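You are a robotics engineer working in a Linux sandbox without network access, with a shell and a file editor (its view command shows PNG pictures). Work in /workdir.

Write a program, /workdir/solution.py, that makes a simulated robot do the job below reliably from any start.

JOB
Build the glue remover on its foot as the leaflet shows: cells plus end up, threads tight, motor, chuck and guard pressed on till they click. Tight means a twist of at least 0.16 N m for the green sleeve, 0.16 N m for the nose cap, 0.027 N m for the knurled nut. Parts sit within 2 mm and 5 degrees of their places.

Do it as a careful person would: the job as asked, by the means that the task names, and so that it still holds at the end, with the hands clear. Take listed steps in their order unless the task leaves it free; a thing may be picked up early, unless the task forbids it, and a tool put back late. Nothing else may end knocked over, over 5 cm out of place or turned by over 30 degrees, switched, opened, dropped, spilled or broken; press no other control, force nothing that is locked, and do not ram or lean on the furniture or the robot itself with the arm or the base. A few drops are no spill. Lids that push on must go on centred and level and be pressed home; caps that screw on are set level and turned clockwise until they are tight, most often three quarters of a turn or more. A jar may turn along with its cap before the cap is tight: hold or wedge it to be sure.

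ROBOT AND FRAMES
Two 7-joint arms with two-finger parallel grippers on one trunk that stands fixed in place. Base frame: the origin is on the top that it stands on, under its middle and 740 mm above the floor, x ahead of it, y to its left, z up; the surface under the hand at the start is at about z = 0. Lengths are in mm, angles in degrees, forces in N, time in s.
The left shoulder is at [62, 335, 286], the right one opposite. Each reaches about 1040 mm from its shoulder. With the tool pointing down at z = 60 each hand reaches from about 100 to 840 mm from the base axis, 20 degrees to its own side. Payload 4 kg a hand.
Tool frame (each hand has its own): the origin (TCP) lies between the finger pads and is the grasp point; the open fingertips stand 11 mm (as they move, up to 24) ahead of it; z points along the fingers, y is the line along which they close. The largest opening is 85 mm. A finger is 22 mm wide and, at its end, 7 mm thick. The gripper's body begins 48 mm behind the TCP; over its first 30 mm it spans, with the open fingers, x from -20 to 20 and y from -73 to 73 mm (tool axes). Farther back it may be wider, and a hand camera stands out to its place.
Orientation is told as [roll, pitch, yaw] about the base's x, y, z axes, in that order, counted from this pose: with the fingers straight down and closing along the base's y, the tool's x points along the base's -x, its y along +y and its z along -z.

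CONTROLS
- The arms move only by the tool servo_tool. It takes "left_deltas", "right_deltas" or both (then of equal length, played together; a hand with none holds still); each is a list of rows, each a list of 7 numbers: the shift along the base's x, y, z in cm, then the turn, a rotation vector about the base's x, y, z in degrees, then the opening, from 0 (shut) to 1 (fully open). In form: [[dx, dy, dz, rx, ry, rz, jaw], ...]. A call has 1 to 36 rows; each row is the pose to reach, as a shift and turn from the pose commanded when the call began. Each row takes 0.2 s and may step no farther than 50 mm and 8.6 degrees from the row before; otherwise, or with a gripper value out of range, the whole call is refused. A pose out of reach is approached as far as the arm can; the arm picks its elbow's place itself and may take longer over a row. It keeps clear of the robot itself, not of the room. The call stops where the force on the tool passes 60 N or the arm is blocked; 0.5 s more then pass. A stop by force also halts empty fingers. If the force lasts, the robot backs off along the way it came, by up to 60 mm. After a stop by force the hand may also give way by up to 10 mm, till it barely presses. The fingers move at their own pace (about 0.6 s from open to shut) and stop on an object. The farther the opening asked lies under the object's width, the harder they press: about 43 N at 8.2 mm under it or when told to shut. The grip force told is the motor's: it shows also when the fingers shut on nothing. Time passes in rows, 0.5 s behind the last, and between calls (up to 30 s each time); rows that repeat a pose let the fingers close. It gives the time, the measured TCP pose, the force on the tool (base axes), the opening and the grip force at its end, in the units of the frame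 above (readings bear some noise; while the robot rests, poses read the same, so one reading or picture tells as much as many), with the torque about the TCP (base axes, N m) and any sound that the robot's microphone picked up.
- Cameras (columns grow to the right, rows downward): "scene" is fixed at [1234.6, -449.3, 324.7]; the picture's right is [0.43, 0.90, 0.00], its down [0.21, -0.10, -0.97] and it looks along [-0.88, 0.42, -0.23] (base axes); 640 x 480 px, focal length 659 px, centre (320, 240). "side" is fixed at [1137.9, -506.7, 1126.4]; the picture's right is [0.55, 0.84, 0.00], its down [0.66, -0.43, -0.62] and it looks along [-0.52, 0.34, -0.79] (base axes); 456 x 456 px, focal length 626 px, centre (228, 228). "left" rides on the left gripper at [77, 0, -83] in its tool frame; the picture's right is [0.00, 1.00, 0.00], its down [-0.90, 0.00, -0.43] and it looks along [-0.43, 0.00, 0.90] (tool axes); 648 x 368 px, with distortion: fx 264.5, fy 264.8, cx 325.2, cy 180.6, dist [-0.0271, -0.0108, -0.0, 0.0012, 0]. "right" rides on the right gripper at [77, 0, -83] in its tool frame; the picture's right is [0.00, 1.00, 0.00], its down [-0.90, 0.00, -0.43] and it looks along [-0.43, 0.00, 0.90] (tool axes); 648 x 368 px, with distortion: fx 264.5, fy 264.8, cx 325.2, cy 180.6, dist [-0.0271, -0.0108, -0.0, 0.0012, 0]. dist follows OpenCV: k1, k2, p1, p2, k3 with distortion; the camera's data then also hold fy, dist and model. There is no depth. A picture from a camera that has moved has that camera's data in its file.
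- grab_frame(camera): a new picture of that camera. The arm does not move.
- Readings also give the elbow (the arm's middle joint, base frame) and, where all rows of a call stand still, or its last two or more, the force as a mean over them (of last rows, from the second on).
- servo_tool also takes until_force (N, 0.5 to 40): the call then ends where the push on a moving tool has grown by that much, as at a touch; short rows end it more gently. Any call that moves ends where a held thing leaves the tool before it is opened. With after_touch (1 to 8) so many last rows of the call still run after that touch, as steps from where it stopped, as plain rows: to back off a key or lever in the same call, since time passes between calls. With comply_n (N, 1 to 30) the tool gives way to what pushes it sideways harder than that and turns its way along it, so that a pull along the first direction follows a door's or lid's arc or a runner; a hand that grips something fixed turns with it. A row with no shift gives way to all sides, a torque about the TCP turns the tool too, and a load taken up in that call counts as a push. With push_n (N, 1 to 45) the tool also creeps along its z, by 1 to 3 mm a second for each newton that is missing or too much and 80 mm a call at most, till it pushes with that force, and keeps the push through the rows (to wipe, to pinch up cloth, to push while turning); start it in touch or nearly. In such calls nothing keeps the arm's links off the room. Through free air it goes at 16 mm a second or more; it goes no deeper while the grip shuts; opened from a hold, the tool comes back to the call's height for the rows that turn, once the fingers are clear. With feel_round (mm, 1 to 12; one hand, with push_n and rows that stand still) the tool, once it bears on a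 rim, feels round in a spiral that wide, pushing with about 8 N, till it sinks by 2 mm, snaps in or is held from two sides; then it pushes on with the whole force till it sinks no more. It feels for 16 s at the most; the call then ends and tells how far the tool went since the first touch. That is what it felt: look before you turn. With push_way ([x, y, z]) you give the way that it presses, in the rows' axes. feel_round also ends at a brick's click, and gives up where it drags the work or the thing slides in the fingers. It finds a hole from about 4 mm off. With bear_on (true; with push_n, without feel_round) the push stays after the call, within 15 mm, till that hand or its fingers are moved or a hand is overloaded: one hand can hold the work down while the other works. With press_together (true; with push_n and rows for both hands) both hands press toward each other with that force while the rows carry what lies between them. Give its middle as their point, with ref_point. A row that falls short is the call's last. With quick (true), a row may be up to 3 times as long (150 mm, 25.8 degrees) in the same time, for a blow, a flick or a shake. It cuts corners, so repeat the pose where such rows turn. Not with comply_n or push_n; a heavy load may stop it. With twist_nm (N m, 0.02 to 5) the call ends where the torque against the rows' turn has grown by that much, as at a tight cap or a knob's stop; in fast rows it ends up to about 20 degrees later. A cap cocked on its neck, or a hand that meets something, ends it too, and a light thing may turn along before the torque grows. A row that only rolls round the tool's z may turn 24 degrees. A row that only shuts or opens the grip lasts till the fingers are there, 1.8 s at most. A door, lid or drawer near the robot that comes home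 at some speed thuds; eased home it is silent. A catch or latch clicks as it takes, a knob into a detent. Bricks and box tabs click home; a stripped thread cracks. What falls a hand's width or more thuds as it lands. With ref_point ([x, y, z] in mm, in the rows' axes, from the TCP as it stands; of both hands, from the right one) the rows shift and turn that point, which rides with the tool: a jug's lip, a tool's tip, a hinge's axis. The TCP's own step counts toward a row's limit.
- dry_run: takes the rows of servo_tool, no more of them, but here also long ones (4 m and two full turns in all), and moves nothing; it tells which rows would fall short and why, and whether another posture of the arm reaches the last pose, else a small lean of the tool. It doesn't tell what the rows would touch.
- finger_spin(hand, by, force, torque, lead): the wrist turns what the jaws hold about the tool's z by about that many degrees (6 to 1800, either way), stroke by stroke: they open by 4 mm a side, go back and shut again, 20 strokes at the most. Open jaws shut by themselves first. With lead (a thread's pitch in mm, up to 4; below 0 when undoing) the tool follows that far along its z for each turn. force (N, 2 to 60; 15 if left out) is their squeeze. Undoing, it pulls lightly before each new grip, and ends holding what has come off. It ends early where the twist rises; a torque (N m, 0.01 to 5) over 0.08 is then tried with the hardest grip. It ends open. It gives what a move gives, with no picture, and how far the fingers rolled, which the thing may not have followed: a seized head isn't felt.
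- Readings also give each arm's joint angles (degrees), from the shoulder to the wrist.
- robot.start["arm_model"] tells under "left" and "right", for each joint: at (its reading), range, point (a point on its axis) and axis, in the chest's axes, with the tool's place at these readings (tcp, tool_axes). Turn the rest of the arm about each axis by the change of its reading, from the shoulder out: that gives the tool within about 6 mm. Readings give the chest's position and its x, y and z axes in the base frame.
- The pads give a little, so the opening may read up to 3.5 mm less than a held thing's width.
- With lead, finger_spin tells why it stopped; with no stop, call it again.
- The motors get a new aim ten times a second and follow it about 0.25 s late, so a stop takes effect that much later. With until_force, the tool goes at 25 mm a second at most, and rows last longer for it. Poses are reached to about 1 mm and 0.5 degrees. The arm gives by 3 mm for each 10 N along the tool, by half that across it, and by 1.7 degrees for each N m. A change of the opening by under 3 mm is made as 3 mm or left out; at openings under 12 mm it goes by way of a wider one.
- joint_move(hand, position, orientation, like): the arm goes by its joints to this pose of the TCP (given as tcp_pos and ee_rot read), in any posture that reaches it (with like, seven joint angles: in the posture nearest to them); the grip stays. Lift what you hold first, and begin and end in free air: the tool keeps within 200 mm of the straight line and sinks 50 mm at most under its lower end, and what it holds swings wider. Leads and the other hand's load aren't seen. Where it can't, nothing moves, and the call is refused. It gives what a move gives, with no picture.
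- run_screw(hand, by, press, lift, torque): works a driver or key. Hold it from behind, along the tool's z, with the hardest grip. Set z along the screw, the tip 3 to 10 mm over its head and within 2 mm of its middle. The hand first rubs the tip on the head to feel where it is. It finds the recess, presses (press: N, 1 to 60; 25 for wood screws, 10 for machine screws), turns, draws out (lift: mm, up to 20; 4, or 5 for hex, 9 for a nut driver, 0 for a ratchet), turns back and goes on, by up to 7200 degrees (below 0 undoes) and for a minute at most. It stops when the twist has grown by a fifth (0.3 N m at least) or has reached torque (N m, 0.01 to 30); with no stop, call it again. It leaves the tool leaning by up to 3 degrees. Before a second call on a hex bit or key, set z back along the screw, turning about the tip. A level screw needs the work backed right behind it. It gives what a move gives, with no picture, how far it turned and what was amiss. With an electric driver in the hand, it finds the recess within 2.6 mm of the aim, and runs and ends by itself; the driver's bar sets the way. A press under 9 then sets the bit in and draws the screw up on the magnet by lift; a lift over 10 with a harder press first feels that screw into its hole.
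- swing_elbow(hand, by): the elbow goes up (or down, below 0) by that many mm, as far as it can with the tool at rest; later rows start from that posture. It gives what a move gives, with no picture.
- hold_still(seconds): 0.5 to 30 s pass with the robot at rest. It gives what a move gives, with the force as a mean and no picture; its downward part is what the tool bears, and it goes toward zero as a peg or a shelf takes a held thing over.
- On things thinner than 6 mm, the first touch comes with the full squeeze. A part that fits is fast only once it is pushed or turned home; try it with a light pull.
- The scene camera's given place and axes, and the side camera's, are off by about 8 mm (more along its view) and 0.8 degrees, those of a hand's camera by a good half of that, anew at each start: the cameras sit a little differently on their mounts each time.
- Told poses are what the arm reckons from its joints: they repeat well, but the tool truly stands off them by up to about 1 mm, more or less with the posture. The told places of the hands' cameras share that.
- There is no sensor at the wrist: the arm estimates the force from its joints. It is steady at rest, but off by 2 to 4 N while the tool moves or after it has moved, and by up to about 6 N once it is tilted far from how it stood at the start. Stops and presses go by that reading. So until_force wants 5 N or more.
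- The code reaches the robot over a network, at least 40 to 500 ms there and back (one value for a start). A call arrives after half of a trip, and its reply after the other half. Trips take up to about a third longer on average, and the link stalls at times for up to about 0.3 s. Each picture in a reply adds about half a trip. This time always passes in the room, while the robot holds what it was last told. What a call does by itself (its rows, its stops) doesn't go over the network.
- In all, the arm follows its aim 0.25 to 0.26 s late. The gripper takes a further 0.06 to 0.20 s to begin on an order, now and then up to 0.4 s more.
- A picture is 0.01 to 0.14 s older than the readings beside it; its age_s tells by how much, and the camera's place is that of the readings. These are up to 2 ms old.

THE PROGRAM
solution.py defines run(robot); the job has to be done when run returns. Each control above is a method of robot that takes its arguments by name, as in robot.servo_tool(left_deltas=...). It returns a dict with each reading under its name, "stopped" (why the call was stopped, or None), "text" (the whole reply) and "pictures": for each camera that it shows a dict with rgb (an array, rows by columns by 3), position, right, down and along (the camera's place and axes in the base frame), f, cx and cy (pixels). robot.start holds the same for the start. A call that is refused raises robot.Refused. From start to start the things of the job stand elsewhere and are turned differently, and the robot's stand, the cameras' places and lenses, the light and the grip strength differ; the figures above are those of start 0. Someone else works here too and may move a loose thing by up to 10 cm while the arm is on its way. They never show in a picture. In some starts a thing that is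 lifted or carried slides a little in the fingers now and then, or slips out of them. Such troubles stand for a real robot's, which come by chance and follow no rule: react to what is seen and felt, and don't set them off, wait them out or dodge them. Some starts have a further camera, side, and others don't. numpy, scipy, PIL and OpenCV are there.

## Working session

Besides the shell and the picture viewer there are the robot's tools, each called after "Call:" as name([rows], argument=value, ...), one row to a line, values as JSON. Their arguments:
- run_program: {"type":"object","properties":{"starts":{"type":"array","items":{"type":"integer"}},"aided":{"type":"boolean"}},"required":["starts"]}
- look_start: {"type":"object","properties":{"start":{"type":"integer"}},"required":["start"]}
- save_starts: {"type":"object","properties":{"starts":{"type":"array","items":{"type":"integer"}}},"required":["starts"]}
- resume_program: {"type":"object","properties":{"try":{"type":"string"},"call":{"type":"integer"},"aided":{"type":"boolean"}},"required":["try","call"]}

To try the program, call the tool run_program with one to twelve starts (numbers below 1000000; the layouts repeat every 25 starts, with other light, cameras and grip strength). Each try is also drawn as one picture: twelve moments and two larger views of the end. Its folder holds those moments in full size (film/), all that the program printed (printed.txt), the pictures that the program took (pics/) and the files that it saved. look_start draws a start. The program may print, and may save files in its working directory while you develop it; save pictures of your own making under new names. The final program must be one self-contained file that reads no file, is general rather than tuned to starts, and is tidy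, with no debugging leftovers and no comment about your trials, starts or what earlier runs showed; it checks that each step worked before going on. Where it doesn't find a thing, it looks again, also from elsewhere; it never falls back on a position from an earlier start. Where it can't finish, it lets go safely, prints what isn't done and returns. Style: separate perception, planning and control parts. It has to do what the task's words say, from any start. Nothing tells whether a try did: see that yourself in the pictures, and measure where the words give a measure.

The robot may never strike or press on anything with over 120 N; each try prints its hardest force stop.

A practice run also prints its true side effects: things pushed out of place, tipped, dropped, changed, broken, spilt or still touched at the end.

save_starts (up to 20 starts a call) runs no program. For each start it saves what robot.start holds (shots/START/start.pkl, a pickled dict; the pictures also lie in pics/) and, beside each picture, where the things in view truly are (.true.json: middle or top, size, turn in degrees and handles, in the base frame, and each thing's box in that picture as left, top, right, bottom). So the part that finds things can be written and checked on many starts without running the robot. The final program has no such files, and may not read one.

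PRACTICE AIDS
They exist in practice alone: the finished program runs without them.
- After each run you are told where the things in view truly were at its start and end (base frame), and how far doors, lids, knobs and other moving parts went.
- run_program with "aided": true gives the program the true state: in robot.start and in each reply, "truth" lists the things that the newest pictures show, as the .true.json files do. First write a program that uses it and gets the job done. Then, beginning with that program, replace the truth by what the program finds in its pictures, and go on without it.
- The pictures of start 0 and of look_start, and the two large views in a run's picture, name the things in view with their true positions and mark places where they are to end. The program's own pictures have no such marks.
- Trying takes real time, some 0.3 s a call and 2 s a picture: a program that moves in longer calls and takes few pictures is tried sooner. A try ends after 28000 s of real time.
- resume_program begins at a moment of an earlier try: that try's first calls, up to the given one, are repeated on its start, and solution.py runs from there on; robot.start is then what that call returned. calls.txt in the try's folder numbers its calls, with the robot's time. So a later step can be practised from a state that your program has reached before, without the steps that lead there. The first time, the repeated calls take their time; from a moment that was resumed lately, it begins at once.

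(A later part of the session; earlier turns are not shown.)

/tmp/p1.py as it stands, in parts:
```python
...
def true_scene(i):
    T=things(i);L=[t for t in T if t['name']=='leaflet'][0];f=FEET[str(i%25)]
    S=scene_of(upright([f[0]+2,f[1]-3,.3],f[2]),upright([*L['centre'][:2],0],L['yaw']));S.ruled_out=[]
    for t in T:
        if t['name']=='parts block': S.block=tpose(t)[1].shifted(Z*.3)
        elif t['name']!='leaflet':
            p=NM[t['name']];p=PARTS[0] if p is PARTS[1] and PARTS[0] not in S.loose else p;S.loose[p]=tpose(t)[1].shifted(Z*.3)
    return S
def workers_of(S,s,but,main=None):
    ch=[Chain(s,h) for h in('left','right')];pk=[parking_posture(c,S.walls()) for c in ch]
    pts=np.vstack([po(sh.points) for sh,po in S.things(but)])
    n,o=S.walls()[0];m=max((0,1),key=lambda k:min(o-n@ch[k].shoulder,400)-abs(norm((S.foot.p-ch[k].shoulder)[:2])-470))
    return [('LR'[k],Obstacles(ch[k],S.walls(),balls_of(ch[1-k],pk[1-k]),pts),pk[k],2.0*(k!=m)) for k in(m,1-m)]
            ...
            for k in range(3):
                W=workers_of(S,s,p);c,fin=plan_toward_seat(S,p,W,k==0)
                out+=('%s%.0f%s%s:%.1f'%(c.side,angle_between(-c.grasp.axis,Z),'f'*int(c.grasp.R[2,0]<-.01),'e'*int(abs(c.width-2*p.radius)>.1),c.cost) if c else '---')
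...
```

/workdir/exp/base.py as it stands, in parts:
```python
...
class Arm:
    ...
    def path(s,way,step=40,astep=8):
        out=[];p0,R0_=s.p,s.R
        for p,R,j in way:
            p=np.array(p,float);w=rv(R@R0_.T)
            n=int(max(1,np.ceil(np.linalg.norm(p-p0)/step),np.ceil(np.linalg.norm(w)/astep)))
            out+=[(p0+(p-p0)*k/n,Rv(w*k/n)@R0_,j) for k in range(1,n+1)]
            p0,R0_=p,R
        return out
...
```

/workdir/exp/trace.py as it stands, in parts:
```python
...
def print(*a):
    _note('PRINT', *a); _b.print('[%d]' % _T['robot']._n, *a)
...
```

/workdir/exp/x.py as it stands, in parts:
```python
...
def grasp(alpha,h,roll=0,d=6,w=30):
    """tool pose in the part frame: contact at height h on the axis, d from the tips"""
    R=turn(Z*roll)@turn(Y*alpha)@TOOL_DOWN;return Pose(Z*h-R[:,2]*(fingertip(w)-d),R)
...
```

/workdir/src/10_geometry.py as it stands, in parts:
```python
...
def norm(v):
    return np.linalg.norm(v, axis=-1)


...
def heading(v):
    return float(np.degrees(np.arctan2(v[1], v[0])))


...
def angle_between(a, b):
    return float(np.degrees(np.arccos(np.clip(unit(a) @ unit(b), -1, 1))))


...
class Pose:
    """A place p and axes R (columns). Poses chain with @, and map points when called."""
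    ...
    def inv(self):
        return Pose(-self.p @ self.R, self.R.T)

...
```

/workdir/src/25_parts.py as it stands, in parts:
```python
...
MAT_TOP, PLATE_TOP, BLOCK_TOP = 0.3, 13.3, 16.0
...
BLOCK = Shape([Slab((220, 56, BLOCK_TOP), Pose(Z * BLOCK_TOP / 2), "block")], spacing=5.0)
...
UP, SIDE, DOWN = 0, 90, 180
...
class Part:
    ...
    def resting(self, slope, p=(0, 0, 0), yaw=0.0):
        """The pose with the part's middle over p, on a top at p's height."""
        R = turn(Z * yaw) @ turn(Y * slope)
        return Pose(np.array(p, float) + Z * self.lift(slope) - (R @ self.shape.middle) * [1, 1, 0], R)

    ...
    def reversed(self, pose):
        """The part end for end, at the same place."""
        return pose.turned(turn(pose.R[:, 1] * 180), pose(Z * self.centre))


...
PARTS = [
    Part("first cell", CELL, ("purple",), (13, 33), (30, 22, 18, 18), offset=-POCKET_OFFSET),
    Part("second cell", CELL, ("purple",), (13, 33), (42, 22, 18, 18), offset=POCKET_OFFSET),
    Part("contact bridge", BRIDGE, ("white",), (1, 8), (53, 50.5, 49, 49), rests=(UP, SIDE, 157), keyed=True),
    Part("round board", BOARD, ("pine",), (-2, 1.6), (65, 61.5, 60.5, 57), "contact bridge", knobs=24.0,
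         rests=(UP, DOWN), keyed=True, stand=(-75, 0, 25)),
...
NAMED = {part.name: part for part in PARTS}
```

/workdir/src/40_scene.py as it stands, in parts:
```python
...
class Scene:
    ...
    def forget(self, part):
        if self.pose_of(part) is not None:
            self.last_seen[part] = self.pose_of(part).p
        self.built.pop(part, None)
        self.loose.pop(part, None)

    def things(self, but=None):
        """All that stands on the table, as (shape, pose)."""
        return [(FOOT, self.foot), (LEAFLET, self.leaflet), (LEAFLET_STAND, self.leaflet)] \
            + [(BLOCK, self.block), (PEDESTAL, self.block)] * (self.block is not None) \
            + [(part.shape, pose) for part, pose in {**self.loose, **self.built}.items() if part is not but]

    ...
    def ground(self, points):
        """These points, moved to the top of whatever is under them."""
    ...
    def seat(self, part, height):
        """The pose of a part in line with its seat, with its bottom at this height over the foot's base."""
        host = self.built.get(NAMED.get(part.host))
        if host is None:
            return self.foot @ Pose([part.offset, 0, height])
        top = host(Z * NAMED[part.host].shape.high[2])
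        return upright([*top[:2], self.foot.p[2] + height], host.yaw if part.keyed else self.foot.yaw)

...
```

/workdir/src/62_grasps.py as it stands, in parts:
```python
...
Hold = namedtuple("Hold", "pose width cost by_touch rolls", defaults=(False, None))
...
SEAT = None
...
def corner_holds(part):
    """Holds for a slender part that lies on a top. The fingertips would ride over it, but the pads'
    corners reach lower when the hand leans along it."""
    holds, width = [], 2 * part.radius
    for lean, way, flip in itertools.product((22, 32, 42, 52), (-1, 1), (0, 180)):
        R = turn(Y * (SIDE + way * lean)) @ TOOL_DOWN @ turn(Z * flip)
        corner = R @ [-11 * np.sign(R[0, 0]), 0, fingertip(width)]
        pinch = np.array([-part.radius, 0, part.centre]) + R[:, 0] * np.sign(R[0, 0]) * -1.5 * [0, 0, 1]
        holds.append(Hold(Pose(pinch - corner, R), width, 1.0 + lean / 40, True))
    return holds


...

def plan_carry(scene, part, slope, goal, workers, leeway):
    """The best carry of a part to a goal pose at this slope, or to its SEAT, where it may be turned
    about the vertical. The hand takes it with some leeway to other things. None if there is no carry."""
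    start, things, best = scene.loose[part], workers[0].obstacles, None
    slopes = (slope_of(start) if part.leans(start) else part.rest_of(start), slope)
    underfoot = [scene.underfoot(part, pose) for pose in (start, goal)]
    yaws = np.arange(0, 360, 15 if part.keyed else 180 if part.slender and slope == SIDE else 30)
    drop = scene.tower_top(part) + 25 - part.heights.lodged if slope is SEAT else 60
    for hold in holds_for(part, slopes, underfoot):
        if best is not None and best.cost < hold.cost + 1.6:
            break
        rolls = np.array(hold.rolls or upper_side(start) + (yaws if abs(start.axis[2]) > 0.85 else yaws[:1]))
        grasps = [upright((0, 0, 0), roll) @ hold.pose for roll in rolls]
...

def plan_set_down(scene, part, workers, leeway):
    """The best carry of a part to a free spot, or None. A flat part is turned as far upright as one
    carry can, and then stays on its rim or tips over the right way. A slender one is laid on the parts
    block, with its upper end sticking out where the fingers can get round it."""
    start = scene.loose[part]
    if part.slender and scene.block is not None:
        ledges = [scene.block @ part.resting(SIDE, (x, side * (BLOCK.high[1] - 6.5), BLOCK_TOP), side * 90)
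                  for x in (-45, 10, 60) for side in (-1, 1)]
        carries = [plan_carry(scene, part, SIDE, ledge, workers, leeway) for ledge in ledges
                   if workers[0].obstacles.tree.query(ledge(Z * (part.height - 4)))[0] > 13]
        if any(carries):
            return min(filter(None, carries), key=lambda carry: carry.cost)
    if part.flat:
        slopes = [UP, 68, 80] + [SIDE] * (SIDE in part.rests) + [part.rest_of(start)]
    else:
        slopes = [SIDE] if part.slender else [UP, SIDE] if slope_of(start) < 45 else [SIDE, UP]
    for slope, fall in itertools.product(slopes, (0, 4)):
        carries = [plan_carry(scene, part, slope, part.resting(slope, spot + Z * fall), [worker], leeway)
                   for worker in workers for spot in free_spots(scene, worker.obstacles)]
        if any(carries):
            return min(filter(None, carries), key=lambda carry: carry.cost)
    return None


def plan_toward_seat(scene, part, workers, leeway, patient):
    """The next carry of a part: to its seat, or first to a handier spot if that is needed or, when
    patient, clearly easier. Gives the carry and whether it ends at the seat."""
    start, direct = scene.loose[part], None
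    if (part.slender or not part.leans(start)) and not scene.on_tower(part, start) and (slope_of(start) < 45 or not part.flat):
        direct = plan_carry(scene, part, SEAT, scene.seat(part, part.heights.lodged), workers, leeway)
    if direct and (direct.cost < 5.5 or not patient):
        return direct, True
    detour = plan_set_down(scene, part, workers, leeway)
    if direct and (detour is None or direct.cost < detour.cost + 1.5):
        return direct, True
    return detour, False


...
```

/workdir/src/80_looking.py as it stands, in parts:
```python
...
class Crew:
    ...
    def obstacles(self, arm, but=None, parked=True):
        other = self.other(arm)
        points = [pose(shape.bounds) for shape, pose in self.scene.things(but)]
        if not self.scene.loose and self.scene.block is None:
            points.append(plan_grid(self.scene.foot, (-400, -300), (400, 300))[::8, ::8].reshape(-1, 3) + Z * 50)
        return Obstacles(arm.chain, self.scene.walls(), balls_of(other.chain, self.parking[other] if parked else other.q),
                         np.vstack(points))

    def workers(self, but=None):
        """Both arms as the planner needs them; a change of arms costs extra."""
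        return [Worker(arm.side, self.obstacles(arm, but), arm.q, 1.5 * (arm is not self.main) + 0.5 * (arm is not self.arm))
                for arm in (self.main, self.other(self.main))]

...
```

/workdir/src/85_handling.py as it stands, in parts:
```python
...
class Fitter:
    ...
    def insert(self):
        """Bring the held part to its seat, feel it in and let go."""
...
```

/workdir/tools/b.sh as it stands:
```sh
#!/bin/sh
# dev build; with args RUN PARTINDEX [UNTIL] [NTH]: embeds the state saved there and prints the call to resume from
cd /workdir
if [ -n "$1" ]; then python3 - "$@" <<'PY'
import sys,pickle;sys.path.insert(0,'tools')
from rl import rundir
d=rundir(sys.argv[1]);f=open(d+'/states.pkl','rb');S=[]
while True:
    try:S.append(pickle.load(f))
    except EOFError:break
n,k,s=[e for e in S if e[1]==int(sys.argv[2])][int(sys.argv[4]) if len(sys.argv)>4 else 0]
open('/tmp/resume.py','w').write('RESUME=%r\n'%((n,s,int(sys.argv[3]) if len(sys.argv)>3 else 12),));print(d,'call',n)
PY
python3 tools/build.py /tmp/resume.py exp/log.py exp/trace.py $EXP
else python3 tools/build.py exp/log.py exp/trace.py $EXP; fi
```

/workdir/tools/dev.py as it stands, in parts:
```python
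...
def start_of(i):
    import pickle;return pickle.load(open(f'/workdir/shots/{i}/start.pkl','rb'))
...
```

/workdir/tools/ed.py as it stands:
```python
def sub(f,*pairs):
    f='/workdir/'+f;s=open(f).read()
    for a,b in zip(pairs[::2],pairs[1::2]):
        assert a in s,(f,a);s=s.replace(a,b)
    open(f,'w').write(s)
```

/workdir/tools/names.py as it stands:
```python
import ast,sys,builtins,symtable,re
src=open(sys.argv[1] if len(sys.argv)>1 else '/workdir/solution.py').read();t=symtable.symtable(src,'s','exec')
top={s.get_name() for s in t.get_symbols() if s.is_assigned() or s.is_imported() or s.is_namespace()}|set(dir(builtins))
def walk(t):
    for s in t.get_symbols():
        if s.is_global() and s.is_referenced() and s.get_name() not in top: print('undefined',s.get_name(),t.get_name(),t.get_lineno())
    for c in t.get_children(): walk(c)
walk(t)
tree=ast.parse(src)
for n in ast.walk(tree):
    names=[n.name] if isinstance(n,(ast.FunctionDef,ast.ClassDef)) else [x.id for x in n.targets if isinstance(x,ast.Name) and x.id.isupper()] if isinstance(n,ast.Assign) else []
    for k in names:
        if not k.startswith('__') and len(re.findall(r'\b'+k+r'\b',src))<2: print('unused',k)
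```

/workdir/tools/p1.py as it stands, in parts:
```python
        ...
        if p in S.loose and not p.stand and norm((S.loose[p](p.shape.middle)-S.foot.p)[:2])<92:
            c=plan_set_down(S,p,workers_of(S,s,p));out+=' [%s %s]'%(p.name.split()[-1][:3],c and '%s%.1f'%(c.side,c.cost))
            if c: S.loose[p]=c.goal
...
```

```bash
cd /workdir && python3 - <<'E'
import sys;sys.path.insert(0,'tools')
from ed import sub
sub('tools/p1.py',"po(sh.points)","po(sh.bounds)","c=plan_set_down(S,p,workers_of(S,s,p))","c=plan_set_down(S,p,workers_of(S,s,p),.6)","plan_toward_seat(S,p,W,k==0)","plan_toward_seat(S,p,W,.6,k==0 and not p.stand)")
E
export OMP_NUM_THREADS=1; (timeout 550 python3 tools/p1.py 'range(0,13)' > /tmp/p1a.txt 2>&1 &) ; timeout 550 python3 tools/p1.py 'range(13,25)' > /tmp/p1b.txt 2>&1; sleep 15; cat /tmp/p1a.txt /tmp/p1b.txt; cat exp/f3.py exp/trace.py
```

```text
 0 [mot R1.9] cel R0:1.1 cel R0:0.6 bri R0:1.3 boa R0:1.9 cup R18:2.7 mot R78:2.8 sle R90:4.4 cap R0:1.4 chu R90:1.9>R90:3.8 rod R0:1.2 nut R0:2.1 gua R90f:4.1 40
 1 cel R0:0.8 cel R0:0.8 bri R0:1.4 boa R0:2.0 cup R0:1.9 mot R45:2.7 sle R90:3.6 cap R0:2.3 chu R90:4.1 rod R18:1.2 nut R0:2.2 gua R78:3.1 8
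 2 [gua R1.9] cel R0:0.8 cel R0:0.8 bri R0:1.5 boa R0:2.1 cup R0:1.8 mot R90:4.0 sle R66:3.1 cap R0:1.4 chu R90f:4.5 rod R18:1.3 nut R18:3.3 gua R56:2.4 16
 3 cel L18:1.4 cel L18:2.0 bri L35:3.3 boa L0:2.0 cup L18:3.1 mot L56:2.7 sle L56:2.6 cap L0:1.8 chu L90:4.0 rod L0:0.7 nut L0:3.4 gua L56:2.4 16
 4 [chu R1.9] cel R0:0.5 cel R0:0.9 bri R0:1.6 boa R0:1.8 cup R0:1.7 mot R45:2.5 sle R56:3.0 cap R0:1.4 chu R90:4.1 rod R0:0.5 nut R18:3.3 gua R56:2.9 12
 5 [mot R1.7] cel R0:0.5 cel R0:1.0 bri R0:1.4 boa R0:2.2 cup R18:2.8 mot R56:2.7 sle R56:2.8 cap R0:1.8 chu R90:4.4 rod R18:1.8 nut R18:3.2 gua R105:4.6 28
 6 [cap R1.3] [gua R0.6] cel R0:1.7 cel R0:0.9 bri R0:1.5 boa R0:2.0 cup R0:1.6 mot R56:2.5 sle R105:1.6>R56:3.1 cap R0:1.4 chu R105e:4.4>R90:4.0 rod R18:1.1 nut R0:2.1 gua R56:2.4 28
 7 [gua R3.4] cel R0:0.4 cel R0:1.0 bri R0:1.2 boa R0:1.8 cup R18:2.8 mot R45:2.7 sle R56:3.3 cap R18:2.6 chu L90e:7.4>R90:4.2 rod R18:1.4 nut R0:2.2 gua R56:2.6 18
 8 [chu R1.2] [gua R1.2] cel R0:0.4 cel R0:1.0 bri R0:2.7 boa R0:1.8 cup R0:1.7 mot R66:2.9 sle L56:4.6 cap R0:1.5 chu R90:4.3 rod R0:0.8 nut R0:2.1 gua R78:3.4 21
 9 [chu L3.4] [gua L0.7] cel L0:1.3 cel L18:2.0 bri L18:2.5 boa L0:2.0 cup L18:2.8 mot R105:3.8>L56:2.7 sle L78:3.5 cap L0:1.6 chu L90:4.1 rod L0:0.7 nut L0:2.4 gua L56:2.3 30
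10 cel R0:0.5 cel R0:1.1 bri R0:1.3 boa R0:1.9 cup R0:1.7 mot R66:3.1 sle R66:3.3 cap R0:2.2 chu R90e:5.5>R90:4.4 rod R18:1.1 nut R0:2.1 gua R56:2.7 27
13 [chu R0.6] [nut R2.5] cel R0:0.4 cel R0:0.9 bri R0:1.6 boa R0:2.0 cup R45:3.5 mot R78:3.5 sle R56:2.6 cap R0:1.6 chu R90:3.8 rod R18:1.3 nut R0:2.2 gua L90:3.1>R78:3.4 44
14 [nut R1.3] cel R0:1.6 cel R0:0.8 bri R0:1.4 boa R0:1.9 cup R0:1.8 mot R45:2.6 sle R78:3.8 cap R0:1.4 chu R90f:4.5 rod R18:1.1 nut R0:2.2 gua R66:2.6 10
15 [mot L2.7] [nut L3.8] cel L0:0.7 cel L35:3.0 bri L18:2.9 boa L0:2.0 cup L0:1.7 mot L66:2.8 sle L45:4.1 cap L0:1.6 chu L90:4.1 rod L0:0.6 nut L90:4.1 gua L56:2.6 22
16 cel R0:0.6 cel R0:0.8 bri R18:2.8 boa R0:1.9 cup R0:1.9 mot R78:3.1 sle R56:2.9 cap R18:2.6 chu R90e:6.0>R90:4.0 rod R18:1.0 nut R0:2.4 gua R90:3.9 30
17 [nut R2.0] cel R0:0.4 cel R0:0.9 bri R0:1.2 boa R0:3.0 cup R0:1.9 mot R66:2.8 sle R56:3.3 cap R0:1.7 chu R90:4.0 rod R18:1.9 nut R0:2.1 gua R56:2.3 14
18 cel R0:2.2 cel R0:1.0 bri R18:3.0 boa R0:1.8 cup R45:3.6 mot R66:3.0 sle R56:3.0 cap R0:1.5 chu L90:2.8>R90:4.2 rod R0:0.8 nut R0:2.1 gua R56:2.5 24
19 [mot R0.5] [cap R1.0] [chu R3.1] cel R0:0.5 cel R0:0.8 bri R0:1.4 boa R0:1.9 cup R0:1.5 mot R66:3.0 sle R56:2.7 cap R0:1.4 chu R90:4.1 rod R0:0.5 nut R0:2.5 gua R90f:4.1 19
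20 cel R0:0.6 cel R0:0.9 bri R0:1.3 boa R0:1.9 cup R0:1.5 mot R45:2.7 sle R78:3.3 cap R0:1.4 chu R124:4.8>R90:4.1 rod R18:1.0 nut R0:2.2 gua R56:3.2 21
21 [mot R2.5] cel R0:1.1 cel R0:0.6 bri R0:1.2 boa R0:1.7 cup R18:2.8 mot R56:2.6 sle R56:2.8 cap R0:1.6 chu R90:4.6 rod R0:0.7 nut R0:2.1 gua R56:2.5 12
22 cel L0:1.0 cel R35:5.2 bri L0:1.9 boa L0:2.0 cup L35:3.4 mot L56:2.5 sle L90:4.0 cap L0:1.9 chu L66:3.4>L90:3.7 rod L0:0.6 nut L0:2.3 gua L90:3.7 20
23 [nut R1.6] cel R0:0.6 cel R0:0.8 bri R0:1.2 boa R0:1.9 cup R0:1.5 mot R45:2.6 sle R56:2.8 cap R0:1.8 chu R78:4.6 rod R18:1.1 nut R0:2.1 gua R56:2.8 11
24 [nut R1.8] cel R0:0.7 cel R18:1.9 bri R0:1.4 boa R0:1.8 cup L0:3.6 mot R66:3.2 sle R56:3.9 cap R0:1.8 chu R105:2.4>R90:4.0 rod R0:1.4 nut R0:2.1 gua R56:2.4 23
def tru(job,name):
    o=job.robot.grab_frame(camera=job.crew.arm.side)
    return next(({k:t[k] for k in('centre','tilt','yaw')} for t in o['truth'] if name in t['name']),None)
def experiment(job):
    c,s,f=job.crew,job.scene,job.fitter;part=NAMED['steel rod']
    for kind,lean in(('end',0),('end',0),('end',20),('end',35),('side',15),('side',30),('side',45),('side',30),('side',8),('end',35)):
        c.find(part);P=s.loose[part];mid=P(Z*25);h=heading(P.axis);width=50 if kind=='end' else 3
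        poses=[]
        for k,sg in itertools.product((0,180),(1,-1)):
            R=turn(Z*(h+k+90*(kind=='end')))@turn(Y*lean*sg)@TOOL_DOWN
            low=max((1,-1),key=lambda e:-e*R[2,0]);x=low*(9.5 if lean else 0)
            corner=R@[low*11,0,fingertip(width)];p=mid-R@[x,0,fingertip(width)];p[2]=0.3-corner[2];poses.append(Pose(p,R))
        ch=plan_stand(poses,60,c.workers(part),40)
        if ch is None: print(kind,lean,'no plan');continue
        a=c.use(ch[0]);T=poses[ch[1]];c.go([ch[2]]);a.grip(width+10)
        a.move(T.shifted(Z*8),step=8,rest=1);a.align(np.zeros(3),T.p);a.sink(16,.8,5);z=a.pose.p[2];a.grip(0)
        w,z3=a.width,a.pose.p[2];a.move(a.aim.shifted(Z*12),step=2);a.move(a.aim.shifted(Z*20),step=10,rest=10)
        print(kind,lean,'z plan %.1f %.1f %.1f w %.1f %.1f'%(T.p[2],z,z3,w,a.width),tru(job,'steel'))
        if a.width>1: a.move(a.aim.shifted(-Z*26),step=8);a.sink(20,1,5)
        a.grip(width+10);a.move(a.aim.shifted(Z*30))
import time as _time, pickle as _pickle, traceback as _tb, builtins as _b, base64 as _b64
RESUME = globals().get('RESUME')
_T = {'f': None, 'depth': 0, 'robot': None}
def _fmt(a):
    if isinstance(a, Part): return a.name
    if isinstance(a, Pose): return '%r/ax%s/y%.1f' % (a, np.round(a.axis, 3).tolist(), a.yaw)
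    if isinstance(a, Carry): return 'Carry(%.2f %s w%.1f open%s grasp%s goal%s above%s over%s)' % (a.cost, a.side, a.width, np.round(a.opening,1).tolist(), _fmt(a.grasp), _fmt(a.goal), np.round(a.above).astype(int).tolist(), np.round(a.over).astype(int).tolist())
    if isinstance(a, (float, np.floating)): return '%.2f' % a
    if isinstance(a, np.ndarray): return str(np.round(a, 2).tolist()) if a.size < 9 else 'arr%s' % (a.shape,)
    if isinstance(a, tuple) and len(a) < 5 and not isinstance(a, Worker): return '(' + ', '.join(map(_fmt, a)) + ')'
    if isinstance(a, (list, tuple)): return '[%d]' % len(a)
    if isinstance(a, (str, int, bool, np.bool_, np.integer)) or a is None: return str(a)
    if isinstance(a, Arm): return a.side
    return ''
def _note(*a):
    r = _T['robot']
    _T['f'].write('%4d %6.0f %s%s\n' % (r._n, r._clock, '  ' * _T['depth'], ' '.join(map(str, a)))); _T['f'].flush()
def print(*a):
    _note('PRINT', *a); _b.print('[%d]' % _T['robot']._n, *a)
def _trace(owner, name, enter=True, after=None):
    fn = owner[name] if isinstance(owner, dict) else getattr(owner, name)
    def w(*a, **k):
        head = '%s(%s)' % (name, ', '.join(filter(None, [_fmt(x) for x in a] + ['%s=%s' % (n, _fmt(x)) for n, x in k.items()])))
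        if enter: _note('>', head)
        _T['depth'] += 1; t = _time.process_time()
        try: o = fn(*a, **k)
        finally: _T['depth'] -= 1
        t = _time.process_time() - t
        extra = after(a, o) if after else ''
        if not enter or o is not None or extra: _note('<' if enter else '=', name if enter else head, '->', _fmt(o), extra, '[%.1fs]' % t if t > 1.5 else '')
        return o
    if isinstance(owner, dict): owner[name] = w
    else: setattr(owner, name, w)
def _arm(a, o):
    m = a[0]; return 'tcp%r F%s w%.1f %s' % (m.pose, np.round(m.force, 1).tolist(), m.width, m.reply.get('heard') or '')
def _loose(a, o):
    s = a[0].scene; return '\n' + '\n'.join('              %s %s' % (p.name, _fmt(q)) for p, q in s.loose.items()) + '\n              block %s leaflet %s' % (_fmt(s.block), _fmt(s.leaflet))
for n in ('build_next', 'clear_round_foot', 'move_aside', 'place', 'make_room', 'stand_clear', 'review', 'verify', 'take_off', 'sits'): _trace(Job, n)
for n in ('set_down', 'insert', '_feel_in', 'recover', '_stand_over', 'click', 'screw', 'unscrew', 'square_up', 'slide_block'): _trace(Fitter, n)
_trace(Fitter, 'take', after=lambda a, o: 'held ' + _fmt(a[0].held) + ' planned ' + _fmt(a[2].grasp.inv()))
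_trace(Crew, 'calibrate', after=lambda a, o: 'mount %s %s foot %s' % (a[1].mount, _fmt(rotvec(a[1].mount.R)), _fmt(a[1].foot)))
_trace(Crew, 'survey', after=_loose)
_trace(Crew, 'examine', after=lambda a, o: _fmt(a[0].scene.loose.get(a[1])))
_trace(Crew, 'inspect', after=lambda a, o: _fmt(a[0].scene.foot.inv() @ a[0].scene.built[a[1]]) if o else '')
_trace(Crew, 'find')
for n in ('identify', 'misplacement', 'measure', 'rule_out'): _trace(Scene, n, False)
_trace(Scene, 'search', False, lambda a, o: _fmt(a[0].loose.get(a[1])))
for n in ('play', 'spin', 'joint_move'): _trace(Arm, n, False, _arm)
_trace(Arm, 'look', False)
for n in ('plan_toward_seat', 'plan_stand', 'fit_gripped', 'fit_held', 'fit_foot_freely'): _trace(globals(), n, False)
def _pack(x):
    if isinstance(x, Pose): return ('#pose', x.p.tolist(), x.R.tolist())
    if isinstance(x, Part): return ('#part', x.name)
    if isinstance(x, Shape): return ('#shape', next(k for k, v in globals().items() if v is x))
    if isinstance(x, np.ndarray): return ('#arr', x.tolist(), str(x.dtype))
    if isinstance(x, dict): return ('#dict', [(_pack(k), _pack(v)) for k, v in x.items()])
    if isinstance(x, (list, tuple, set)): return ('#' + type(x).__name__, [_pack(v) for v in x])
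    return x.item() if isinstance(x, np.generic) else x
def _unpack(x):
    if not isinstance(x, tuple): return x
    k = x[0]
    if k == '#pose': return Pose(x[1], x[2])
    if k == '#part': return NAMED[x[1]]
    if k == '#shape': return globals()[x[1]]
    if k == '#arr': return np.array(x[1], x[2])
    if k == '#dict': return {_unpack(a): _unpack(b) for a, b in x[1]}
    return {'#list': list, '#tuple': tuple, '#set': set}[k](_unpack(v) for v in x[1])
def _state(job):
    c = job.crew
    return _pack({'scene': vars(job.scene), 'done': job.done, 'more': (job.in_doubt, job.fitter.clicked, job.fitter.turned), 'main': c.main.side, 'arm': c.arm.side,
                  'arms': {s: {k: v for k, v in vars(a).items() if k not in ('robot', 'chain', 'reply')} for s, a in c.arms.items()},
                  'parking': {a.side: q for a, q in c.parking.items()},
                  'start': {k: _T['robot'].start[k] for k in ('arm_model', 'chest position', 'chest axes')}})
def _restore(robot, state):
    s = _unpack(state); job = Job.__new__(Job); c = Crew.__new__(Crew); c.scene = Scene.__new__(Scene); vars(c.scene).update(s['scene'])
    if robot is not None and hasattr(robot, '_r'): robot.start = {**robot.start, **s['start']}
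    c.arms = {}
    for side, v in s['arms'].items():
        a = c.arms[side] = Arm.__new__(Arm); vars(a).update(v); a.robot = robot; a.chain = Chain(s['start'], side)
    c.parking = {c.arms[k]: q for k, q in s['parking'].items()}; c.main, c.arm = c.arms[s['main']], c.arms[s['arm']]
    job.robot, job.done, job.crew, job.scene, job.fitter = robot, s['done'], c, c.scene, Fitter(c)
    job.setbacks = 0; job.in_doubt, job.fitter.clicked, job.fitter.turned = s.get('more', (False, set(), job.fitter.turned))
    return job
_build_next = Job.build_next
def _saving(job):
    with open('states.pkl', 'ab') as f: _pickle.dump((_T['robot']._n, len(job.done), _state(job)), f)
    _note('=====', PARTS[len(job.done)].name)
    return _build_next(job)
Job.build_next = _saving
_run = run
def run(robot):
    global Job
    robot = _T['robot'] = Logged(robot); _T['f'] = open('trace.txt', 'w')
    if RESUME:
        robot._n = RESUME[0]; job = _restore(robot, RESUME[1]); cls = Job
        with open('states.pkl', 'ab') as f: _pickle.dump((robot._n, len(job.done), RESUME[1]), f)
        def work():
            while len(job.done) < RESUME[2]: job.attempt(job.build_next)
        job.work = (lambda: experiment(job)) if 'experiment' in globals() else work; Job = lambda robot: job
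    try: _run(robot)
    except Exception:
        _note(_tb.format_exc()); _b.print(_tb.format_exc()[-900:])
    _b.print('clock %.0f calls %d cpu %.0f' % (robot._clock, robot._n, _time.process_time()))
```

```bash
cd /workdir && cat /tmp/p1a.txt | tail -2 | cut -c1-200; cat > tools/p2.py <<'E'
import sys
_a=sys.argv[1];__name__='x';exec(open('tools/p1.py').read())
rng=np.random.default_rng(1);rod=NAMED['steel rod']
for i in eval(_a):
    S=true_scene(i);s=start_of(i)
    for p in PARTS[:9]: S.forget(p);S.built[p]=S.seat(p,p.heights.seat)
    for k in range(3):
        t0=time.time()
        while True:
            c=(S.block([85,0,0])*(u:=rng.uniform())+S.foot.p*(1-u))+np.r_[rng.normal(size=2)*50,0]
            P=rod.resting(SIDE,c*[1,1,0]+Z*MAT_TOP,rng.uniform(0,360))
            if min(norm(po(sh.bounds)[:,None,:2]-P(rod.shape.points)[::9,:2]).min() for sh,po in S.things(rod))>4 and S.ground(c)[2]<1: break
        S.loose[rod]=P;out='%2d %s y%.0f '%(i,S.foot.inv()@P,heading(P.axis))
        for k in range(3):
            W=workers_of(S,s,rod);c,fin=plan_toward_seat(S,rod,W,.6,False)
            out+=('%s%.0f%s%s:%.1f'%(c.side,angle_between(-c.grasp.axis,Z),'f'*int(c.grasp.R[2,0]<-.01),'t'*int(c.by_touch),c.cost) if c else '---')
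            if c: out+=' tcp%s'%c.grasp
            if fin or not c: break
            S.loose[rod]=c.goal;out+=' at %s > '%(S.block.inv()@c.goal)
        print(out,round(time.time()-t0),flush=True)
E
export OMP_NUM_THREADS=1; (timeout 280 python3 tools/p2.py '[0,2,3,5]' > /tmp/p1a.txt 2>&1 &) ; timeout 280 python3 tools/p2.py '[7,9,13,22]' > /tmp/p1b.txt 2>&1; sleep 5; cat /tmp/p1a.txt /tmp/p1b.txt
```

```text
10 cel R0:0.5 cel R0:1.1 bri R0:1.3 boa R0:1.9 cup R0:1.7 mot R66:3.1 sle R66:3.3 cap R0:2.2 chu R90e:5.5>R90:4.4 rod R18:1.1 nut R0:2.1 gua R56:2.7 27
11 [mot R2.7] [nut R1.5] cel R18:1.5 cel R0:0.6 bri R0:1.2 boa R0:1.7 cup R0:1.4 mot R66:3.3 sle R56:2.6 cap R0:1.4 chu R114f:4.0>R90:4.3 rod R0:0.8 nut R0:2.2 gua R90:4.3 30
 0 (140.9, -41.9, 1.5) y147 R112t:2.9 tcp(-25.1, 0.0, 24.7) at (-45.0, -46.5, 17.5) > R112t:2.9 tcp(-25.1, 0.0, 24.7) at (-45.0, -46.5, 17.5) > R112t:2.9 tcp(-25.1, 0.0, 24.7) at (-45.0, -46.5, 17.5) >  5
 0 (118.9, -33.0, 1.5) y163 R112t:3.0 tcp(-25.1, 0.0, 24.7) at (-45.0, -46.5, 17.5) > R112t:2.9 tcp(-25.1, 0.0, 24.7) at (-45.0, -46.5, 17.5) > R112t:2.9 tcp(-25.1, 0.0, 24.7) at (-45.0, -46.5, 17.5) >  5
 0 (195.8, 63.7, 1.5) y-7 R112ft:5.2 tcp(-25.1, 0.0, 24.7) at (-45.0, 3.5, 17.5) > R56:2.8 tcp(-15.6, 0.0, 55.1) 8
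 2 (77.8, 121.5, 1.5) y-136 L112t:5.1 tcp(-25.1, 0.0, 24.7) at (-45.0, 46.5, 17.5) > R68ft:3.3 tcp(-25.1, 0.0, 25.3) at (-45.0, 3.5, 17.5) > R45:2.9 tcp(-13.0, 0.0, 55.4) 5
 2 (92.8, 22.5, 1.5) y-129 R112ft:5.9 tcp(-25.1, 0.0, 24.7) at (-45.0, -46.5, 17.5) > R112t:3.1 tcp(-25.1, 0.0, 24.7) at (-45.0, -46.5, 17.5) > R112t:3.1 tcp(-25.1, 0.0, 24.7) at (-45.0, -46.5, 17.5) >  8
 2 (261.9, -96.3, 1.5) y99 L48ft:6.2 tcp(-23.8, 0.0, 34.1) at (-45.0, -46.5, 17.5) > R112t:3.1 tcp(-25.1, 0.0, 24.7) at (-45.0, -46.5, 17.5) > R112t:3.1 tcp(-25.1, 0.0, 24.7) at (-45.0, -46.5, 17.5) >  6
 3 (258.3, -138.5, 1.5) y-38 L68t:2.5 tcp(-25.1, 0.0, 25.3) at (60.0, -3.5, 17.5) > L56:2.6 tcp(-15.6, 0.0, 55.1) 1
 3 (300.1, -74.4, 1.5) y-122 L68t:2.8 tcp(-25.1, 0.0, 25.3) at (60.0, -3.5, 17.5) > L56:2.6 tcp(-15.6, 0.0, 55.1) 1
 3 (66.2, 44.0, 1.5) y-61 R68ft:5.0 tcp(-25.1, 0.0, 25.3) at (-45.0, -3.5, 17.5) > L56:2.7 tcp(-15.6, 0.0, 55.1) 3
Traceback (most recent call last):
  File "/workdir/tools/p2.py", line 10, in <module>
    c=(S.block([85,0,0])*(u:=rng.uniform())+S.foot.p*(1-u))+np.r_[rng.normal(size=2)*50,0]
       ~~~~~~~^^^^^^^^^^
TypeError: 'NoneType' object is not callable
12 [mot R0.7] cel R0:0.5 cel R0:0.9 bri R0:1.4 boa R0:1.9 cup R0:1.5 mot R45:2.7 sle R56:2.7 cap R0:1.4 chu R90e:3.4>R90:4.2 rod R0:1.0 nut R35:3.3 gua R66:2.8 24
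 7 (111.3, -26.4, 1.5) y-18 R68t:2.5 tcp(-25.1, 0.0, 25.3) at (-45.0, -3.5, 17.5) > R45:2.5 tcp(-13.0, 0.0, 55.4) 1
 7 (123.0, 16.8, 1.5) y147 R112t:2.6 tcp(-25.1, 0.0, 24.7) at (-45.0, 46.5, 17.5) > R112t:2.9 tcp(-25.1, 0.0, 24.7) at (-45.0, 46.5, 17.5) > R112t:2.9 tcp(-25.1, 0.0, 24.7) at (-45.0, 46.5, 17.5) >  6
 7 (138.3, -8.0, 1.5) y-166 R112t:2.7 tcp(-25.1, 0.0, 24.7) at (-45.0, 46.5, 17.5) > R112t:2.9 tcp(-25.1, 0.0, 24.7) at (-45.0, 46.5, 17.5) > R112t:2.9 tcp(-25.1, 0.0, 24.7) at (-45.0, 46.5, 17.5) >  7
 9 (286.1, -83.5, 1.5) y-7 L68t:2.6 tcp(-25.1, 0.0, 25.3) at (60.0, -3.5, 17.5) > L56:2.5 tcp(-15.6, 0.0, 55.1) 1
 9 (405.5, 13.7, 1.5) y100 L112ft:2.4 tcp(-25.1, 0.0, 24.7) at (60.0, 46.5, 17.5) > L112ft:2.7 tcp(-25.1, 0.0, 24.7) at (60.0, 46.5, 17.5) > L112ft:2.7 tcp(-25.1, 0.0, 24.7) at (60.0, 46.5, 17.5) >  6
 9 (26.0, -127.4, 1.5) y-136 L68t:2.7 tcp(-25.1, 0.0, 25.3) at (60.0, -3.5, 17.5) > L56:2.5 tcp(-15.6, 0.0, 55.1) 1
13 (198.3, 53.4, 1.5) y-52 R112ft:5.2 tcp(-25.1, 0.0, 24.7) at (-45.0, 3.5, 17.5) > R56:2.9 tcp(-15.6, 0.0, 55.1) 2
13 (279.7, 64.6, 1.5) y-38 L112t:5.3 tcp(-25.1, 0.0, 24.7) at (-45.0, 46.5, 17.5) > R68ft:3.3 tcp(-25.1, 0.0, 25.3) at (-45.0, 3.5, 17.5) > R56:2.9 tcp(-15.6, 0.0, 55.1) 6
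13 (71.1, -62.8, 1.5) y-61 R68ft:3.1 tcp(-25.1, 0.0, 25.3) at (-45.0, 46.5, 17.5) > R68ft:3.3 tcp(-25.1, 0.0, 25.3) at (-45.0, 3.5, 17.5) > R56:2.9 tcp(-15.6, 0.0, 55.1) 4
22 (148.1, 56.5, 1.5) y-125 L68t:2.8 tcp(-25.1, 0.0, 25.3) at (60.0, -3.5, 17.5) > L56:2.7 tcp(-15.6, 0.0, 55.1) 1
22 (94.4, 46.3, 1.5) y-1 L142t:5.1 tcp(-22.1, 0.0, 11.8) at (-45.0, -3.5, 17.5) > L56:2.9 tcp(-15.6, 0.0, 55.1) 2
22 (67.5, 61.6, 1.5) y93 --- 2
```

```bash
cd /workdir && python3 - <<'E'
import sys;sys.path.insert(0,'tools')
from ed import sub
sub('src/62_grasps.py',
'''        pinch = np.array([-part.radius, 0, part.centre]) + R[:, 0] * np.sign(R[0, 0]) * -1.5 * [0, 0, 1]
        holds.append(Hold(Pose(pinch - corner, R), width, 1.0 + lean / 40, True))
''','''        holds.append(Hold(Pose([-part.radius, 0, part.centre] - corner, R), width, 1.0 + abs(lean - 28) / 30, True))
''',
"itertools.product((22, 32, 42, 52), (-1, 1), (0, 180))","itertools.product((15, 28, 40, 52), (-1, 1), (0, 180))",
'''def plan_carry(scene, part, slope, goal, workers, leeway):
    """The best carry of a part to a goal pose at this slope, or to its SEAT, where it may be turned
    about the vertical. The hand takes it with some leeway to other things. None if there is no carry."""
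    start, things, best = scene.loose[part], workers[0].obstacles, None
''','''def plan_carry(scene, part, start, goal, slope, workers, leeway):
    """The best carry of a part to a goal pose at this slope, or to its SEAT, where it may be turned
    about the vertical. The hand takes it with some leeway to other things. None if there is no carry."""
    things, best = workers[0].obstacles, None
''',
'''def plan_set_down(scene, part, workers, leeway):
    """The best carry of a part to a free spot, or None. A flat part is turned as far upright as one
    carry can, and then stays on its rim or tips over the right way. A slender one is laid on the parts
    block, with its upper end sticking out where the fingers can get round it."""
    start = scene.loose[part]
    if part.slender and scene.block is not None:
        ledges = [scene.block @ part.resting(SIDE, (x, side * (BLOCK.high[1] - 6.5), BLOCK_TOP), side * 90)
                  for x in (-45, 10, 60) for side in (-1, 1)]
        carries = [plan_carry(scene, part, SIDE, ledge, workers, leeway) for ledge in ledges
                   if workers[0].obstacles.tree.query(ledge(Z * (part.height - 4)))[0] > 13]
        if any(carries):
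            return min(filter(None, carries), key=lambda carry: carry.cost)
    if part.flat:
''','''def plan_to_seat(scene, part, start, workers, leeway):
    return plan_carry(scene, part, start, scene.seat(part, part.heights.lodged), SEAT, workers, leeway)


def plan_to_ledge(scene, part, workers, leeway):
    """The best carry that lays a slender part on the parts block, with one end sticking out where the
    fingers can get round it; or None."""
    options = []
    for x, side in itertools.product((-45, 10, 60), (-1, 1)):
        ledge = scene.block @ part.resting(SIDE, (x, side * (BLOCK.high[1] - 6.5), BLOCK_TOP), side * 90)
        if workers[0].obstacles.tree.query(ledge(Z * (part.height - 4)))[0] > 13 \\
                and (onward := plan_to_seat(scene, part, ledge, workers, 3.0)) \\
                and (carry := plan_carry(scene, part, scene.loose[part], ledge, SIDE, workers, leeway)):
            options.append((carry.cost + onward.cost, carry))
    return min(options, key=lambda option: option[0])[1] if options else None


def plan_set_down(scene, part, workers, leeway):
    """The best carry of a part to a free spot, or None. A flat part is turned as far upright as one
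    carry can, and then stays on its rim or tips over the right way."""
    start = scene.loose[part]
    if part.slender and scene.block is not None and (carry := plan_to_ledge(scene, part, workers, leeway)):
        return carry
    if part.flat:
''',
"plan_carry(scene, part, slope, part.resting(slope, spot + Z * fall), [worker], leeway)","plan_carry(scene, part, start, part.resting(slope, spot + Z * fall), slope, [worker], leeway)",
"direct = plan_carry(scene, part, SEAT, scene.seat(part, part.heights.lodged), workers, leeway)","direct = plan_to_seat(scene, part, start, workers, leeway)")
sub('tools/p2.py',"S.loose[rod]=c.goal;out+=","S.loose[rod]=c.goal if S.ground(c.goal(Z*50))[2]<1 else rod.reversed(c.goal);out+=","            if c: out+=' tcp%s'%c.grasp\n","")
E
python3 tools/names.py; export OMP_NUM_THREADS=1; (timeout 280 python3 tools/p2.py '[0,2,3,6]' > /tmp/p1a.txt 2>&1 &) ; timeout 280 python3 tools/p2.py '[7,9,13,22]' > /tmp/p1b.txt 2>&1; sleep 15; cat /tmp/p1a.txt /tmp/p1b.txt; tools/b.sh 39_27 9 12 2
```

```text
 0 (140.9, -41.9, 1.5) y147 R105t:2.7 at (10.0, -46.5, 17.5) > R45:2.8 6
 0 (118.9, -33.0, 1.5) y163 R118t:2.5 at (10.0, -46.5, 17.5) > R45:2.8 4
 0 (195.8, 63.7, 1.5) y-7 R118ft:4.5 at (-45.0, 3.5, 17.5) > R56:2.8 11
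 2 (77.8, 121.5, 1.5) y-136 R75ft:2.9 at (-45.0, 3.5, 17.5) > R45:2.9 4
 2 (92.8, 22.5, 1.5) y-129 L130t:5.9 at (-45.0, 3.5, 17.5) > R45:2.9 7
 2 (261.9, -96.3, 1.5) y99 L50ft:5.3 at (-45.0, -46.5, 17.5) > R45:2.9 5
 3 (258.3, -138.5, 1.5) y-38 L75t:2.3 at (10.0, -46.5, 17.5) > L56:2.6 2
 3 (300.1, -74.4, 1.5) y-122 L105t:2.5 at (-45.0, -3.5, 17.5) > L56:2.7 2
 3 (66.2, 44.0, 1.5) y-61 R62ft:4.5 at (10.0, -46.5, 17.5) > L56:2.6 3
 6 (191.8, -121.6, 1.5) y-125 R75ft:2.8 at (60.0, 3.5, 17.5) > R56:2.9 4
 6 (89.2, -81.5, 1.5) y-1 R75t:4.1 at (-45.0, -46.5, 17.5) > R56:2.9 7
 6 (63.3, -86.6, 1.5) y93 R118t:2.1 at (-45.0, -46.5, 17.5) > R56:2.9 5
 7 (111.3, -26.4, 1.5) y-18 R75t:2.3 at (-45.0, -3.5, 17.5) > R45:2.5 5
 7 (123.0, 16.8, 1.5) y147 R75t:2.6 at (10.0, -3.5, 17.5) > R45:2.5 5
 7 (138.3, -8.0, 1.5) y-166 R105t:2.6 at (-45.0, 46.5, 17.5) > R45:2.5 5
 9 (286.1, -83.5, 1.5) y-7 L75t:2.4 at (60.0, -3.5, 17.5) > L56:2.5 2
 9 (405.5, 13.7, 1.5) y100 L105ft:2.4 at (-45.0, 46.5, 17.5) > L56:2.7 3
 9 (26.0, -127.4, 1.5) y-136 L75t:2.4 at (10.0, -46.5, 17.5) > L56:2.6 2
13 (198.3, 53.4, 1.5) y-52 R118ft:4.8 at (-45.0, 3.5, 17.5) > R56:2.9 7
13 (279.7, 64.6, 1.5) y-38 L118t:4.5 at (-45.0, 3.5, 17.5) > R56:2.9 7
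13 (71.1, -62.8, 1.5) y-61 R75t:2.9 at (-45.0, 3.5, 17.5) > R56:2.9 7
22 (148.1, 56.5, 1.5) y-125 L75t:2.5 at (-45.0, -46.5, 17.5) > L56:2.8 5
22 (94.4, 46.3, 1.5) y-1 L130ft:4.5 at (60.0, 46.5, 17.5) > L56:2.7 8
22 (67.5, 61.6, 1.5) y93 --- 6
/workdir/runs/039_start27 call 713
2814 lines
```

Call:
resume_program(try="039_start27", call=713, aided=true)

```text
start 27: the program ran to its end; ended at 2674 s after 211 calls; force stops 0; side effects: none; picture: runs/042_start27/film.png
truly, at the start (base frame, mm): purple cell middle [402.0, -129.0, 18.0], turned 99.0 degrees; purple cell middle [165.0, -38.0, 18.0], turned -143.0 degrees; contact bridge middle [468.0, 75.0, 8.0], turned 134.0 degrees; round board middle [644.0, -23.0, 27.0], turned -5.0 degrees; motor cup middle [175.0, 101.0, 8.0], turned 144.0 degrees; steel rod middle [803.0, -36.0, 28.0], turned -5.0 degrees; silver motor middle [591.0, 95.0, 14.0], turned -25.0 degrees; green sleeve middle [337.0, -33.0, 23.0], turned -11.0 degrees; nose cap middle [587.0, -256.0, 10.0], turned -84.0 degrees; brass chuck middle [540.0, -165.0, 6.0], turned -144.0 degrees; knurled nut middle [798.0, -147.0, 6.0], turned 139.0 degrees; rod guard middle [551.0, 17.0, 10.0], turned 82.0 degrees; leaflet middle [604.0, 247.0, 133.0], turned 1.0 degrees; parts block middle [719.0, -29.0, 13.0], turned -5.0 degrees
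truly, at the end (base frame, mm): purple cell middle [510.0, -35.0, 36.0], turned 78.0 degrees; purple cell middle [490.0, -35.0, 36.0], turned -88.0 degrees; contact bridge middle [500.0, -35.0, 57.0], turned 176.0 degrees; round board middle [500.0, -35.0, 59.0], turned -4.0 degrees; motor cup middle [500.0, -35.0, 66.0], turned 174.0 degrees; silver motor middle [500.0, -35.0, 95.0], turned 98.0 degrees; green sleeve middle [500.0, -35.0, 61.0], turned -179.0 degrees; nose cap middle [500.0, -35.0, 104.0], turned -63.0 degrees; brass chuck middle [500.0, -35.0, 126.0], turned -72.0 degrees; knurled nut middle [500.0, -35.0, 136.0], turned 162.0 degrees; rod guard middle [500.0, -35.0, 145.0], turned -160.0 degrees
[731] Setback: the fingers shut to 0.0 mm on the steel rod
[924] The glue remover is built.
clock 2674 calls 924 cpu 53
```

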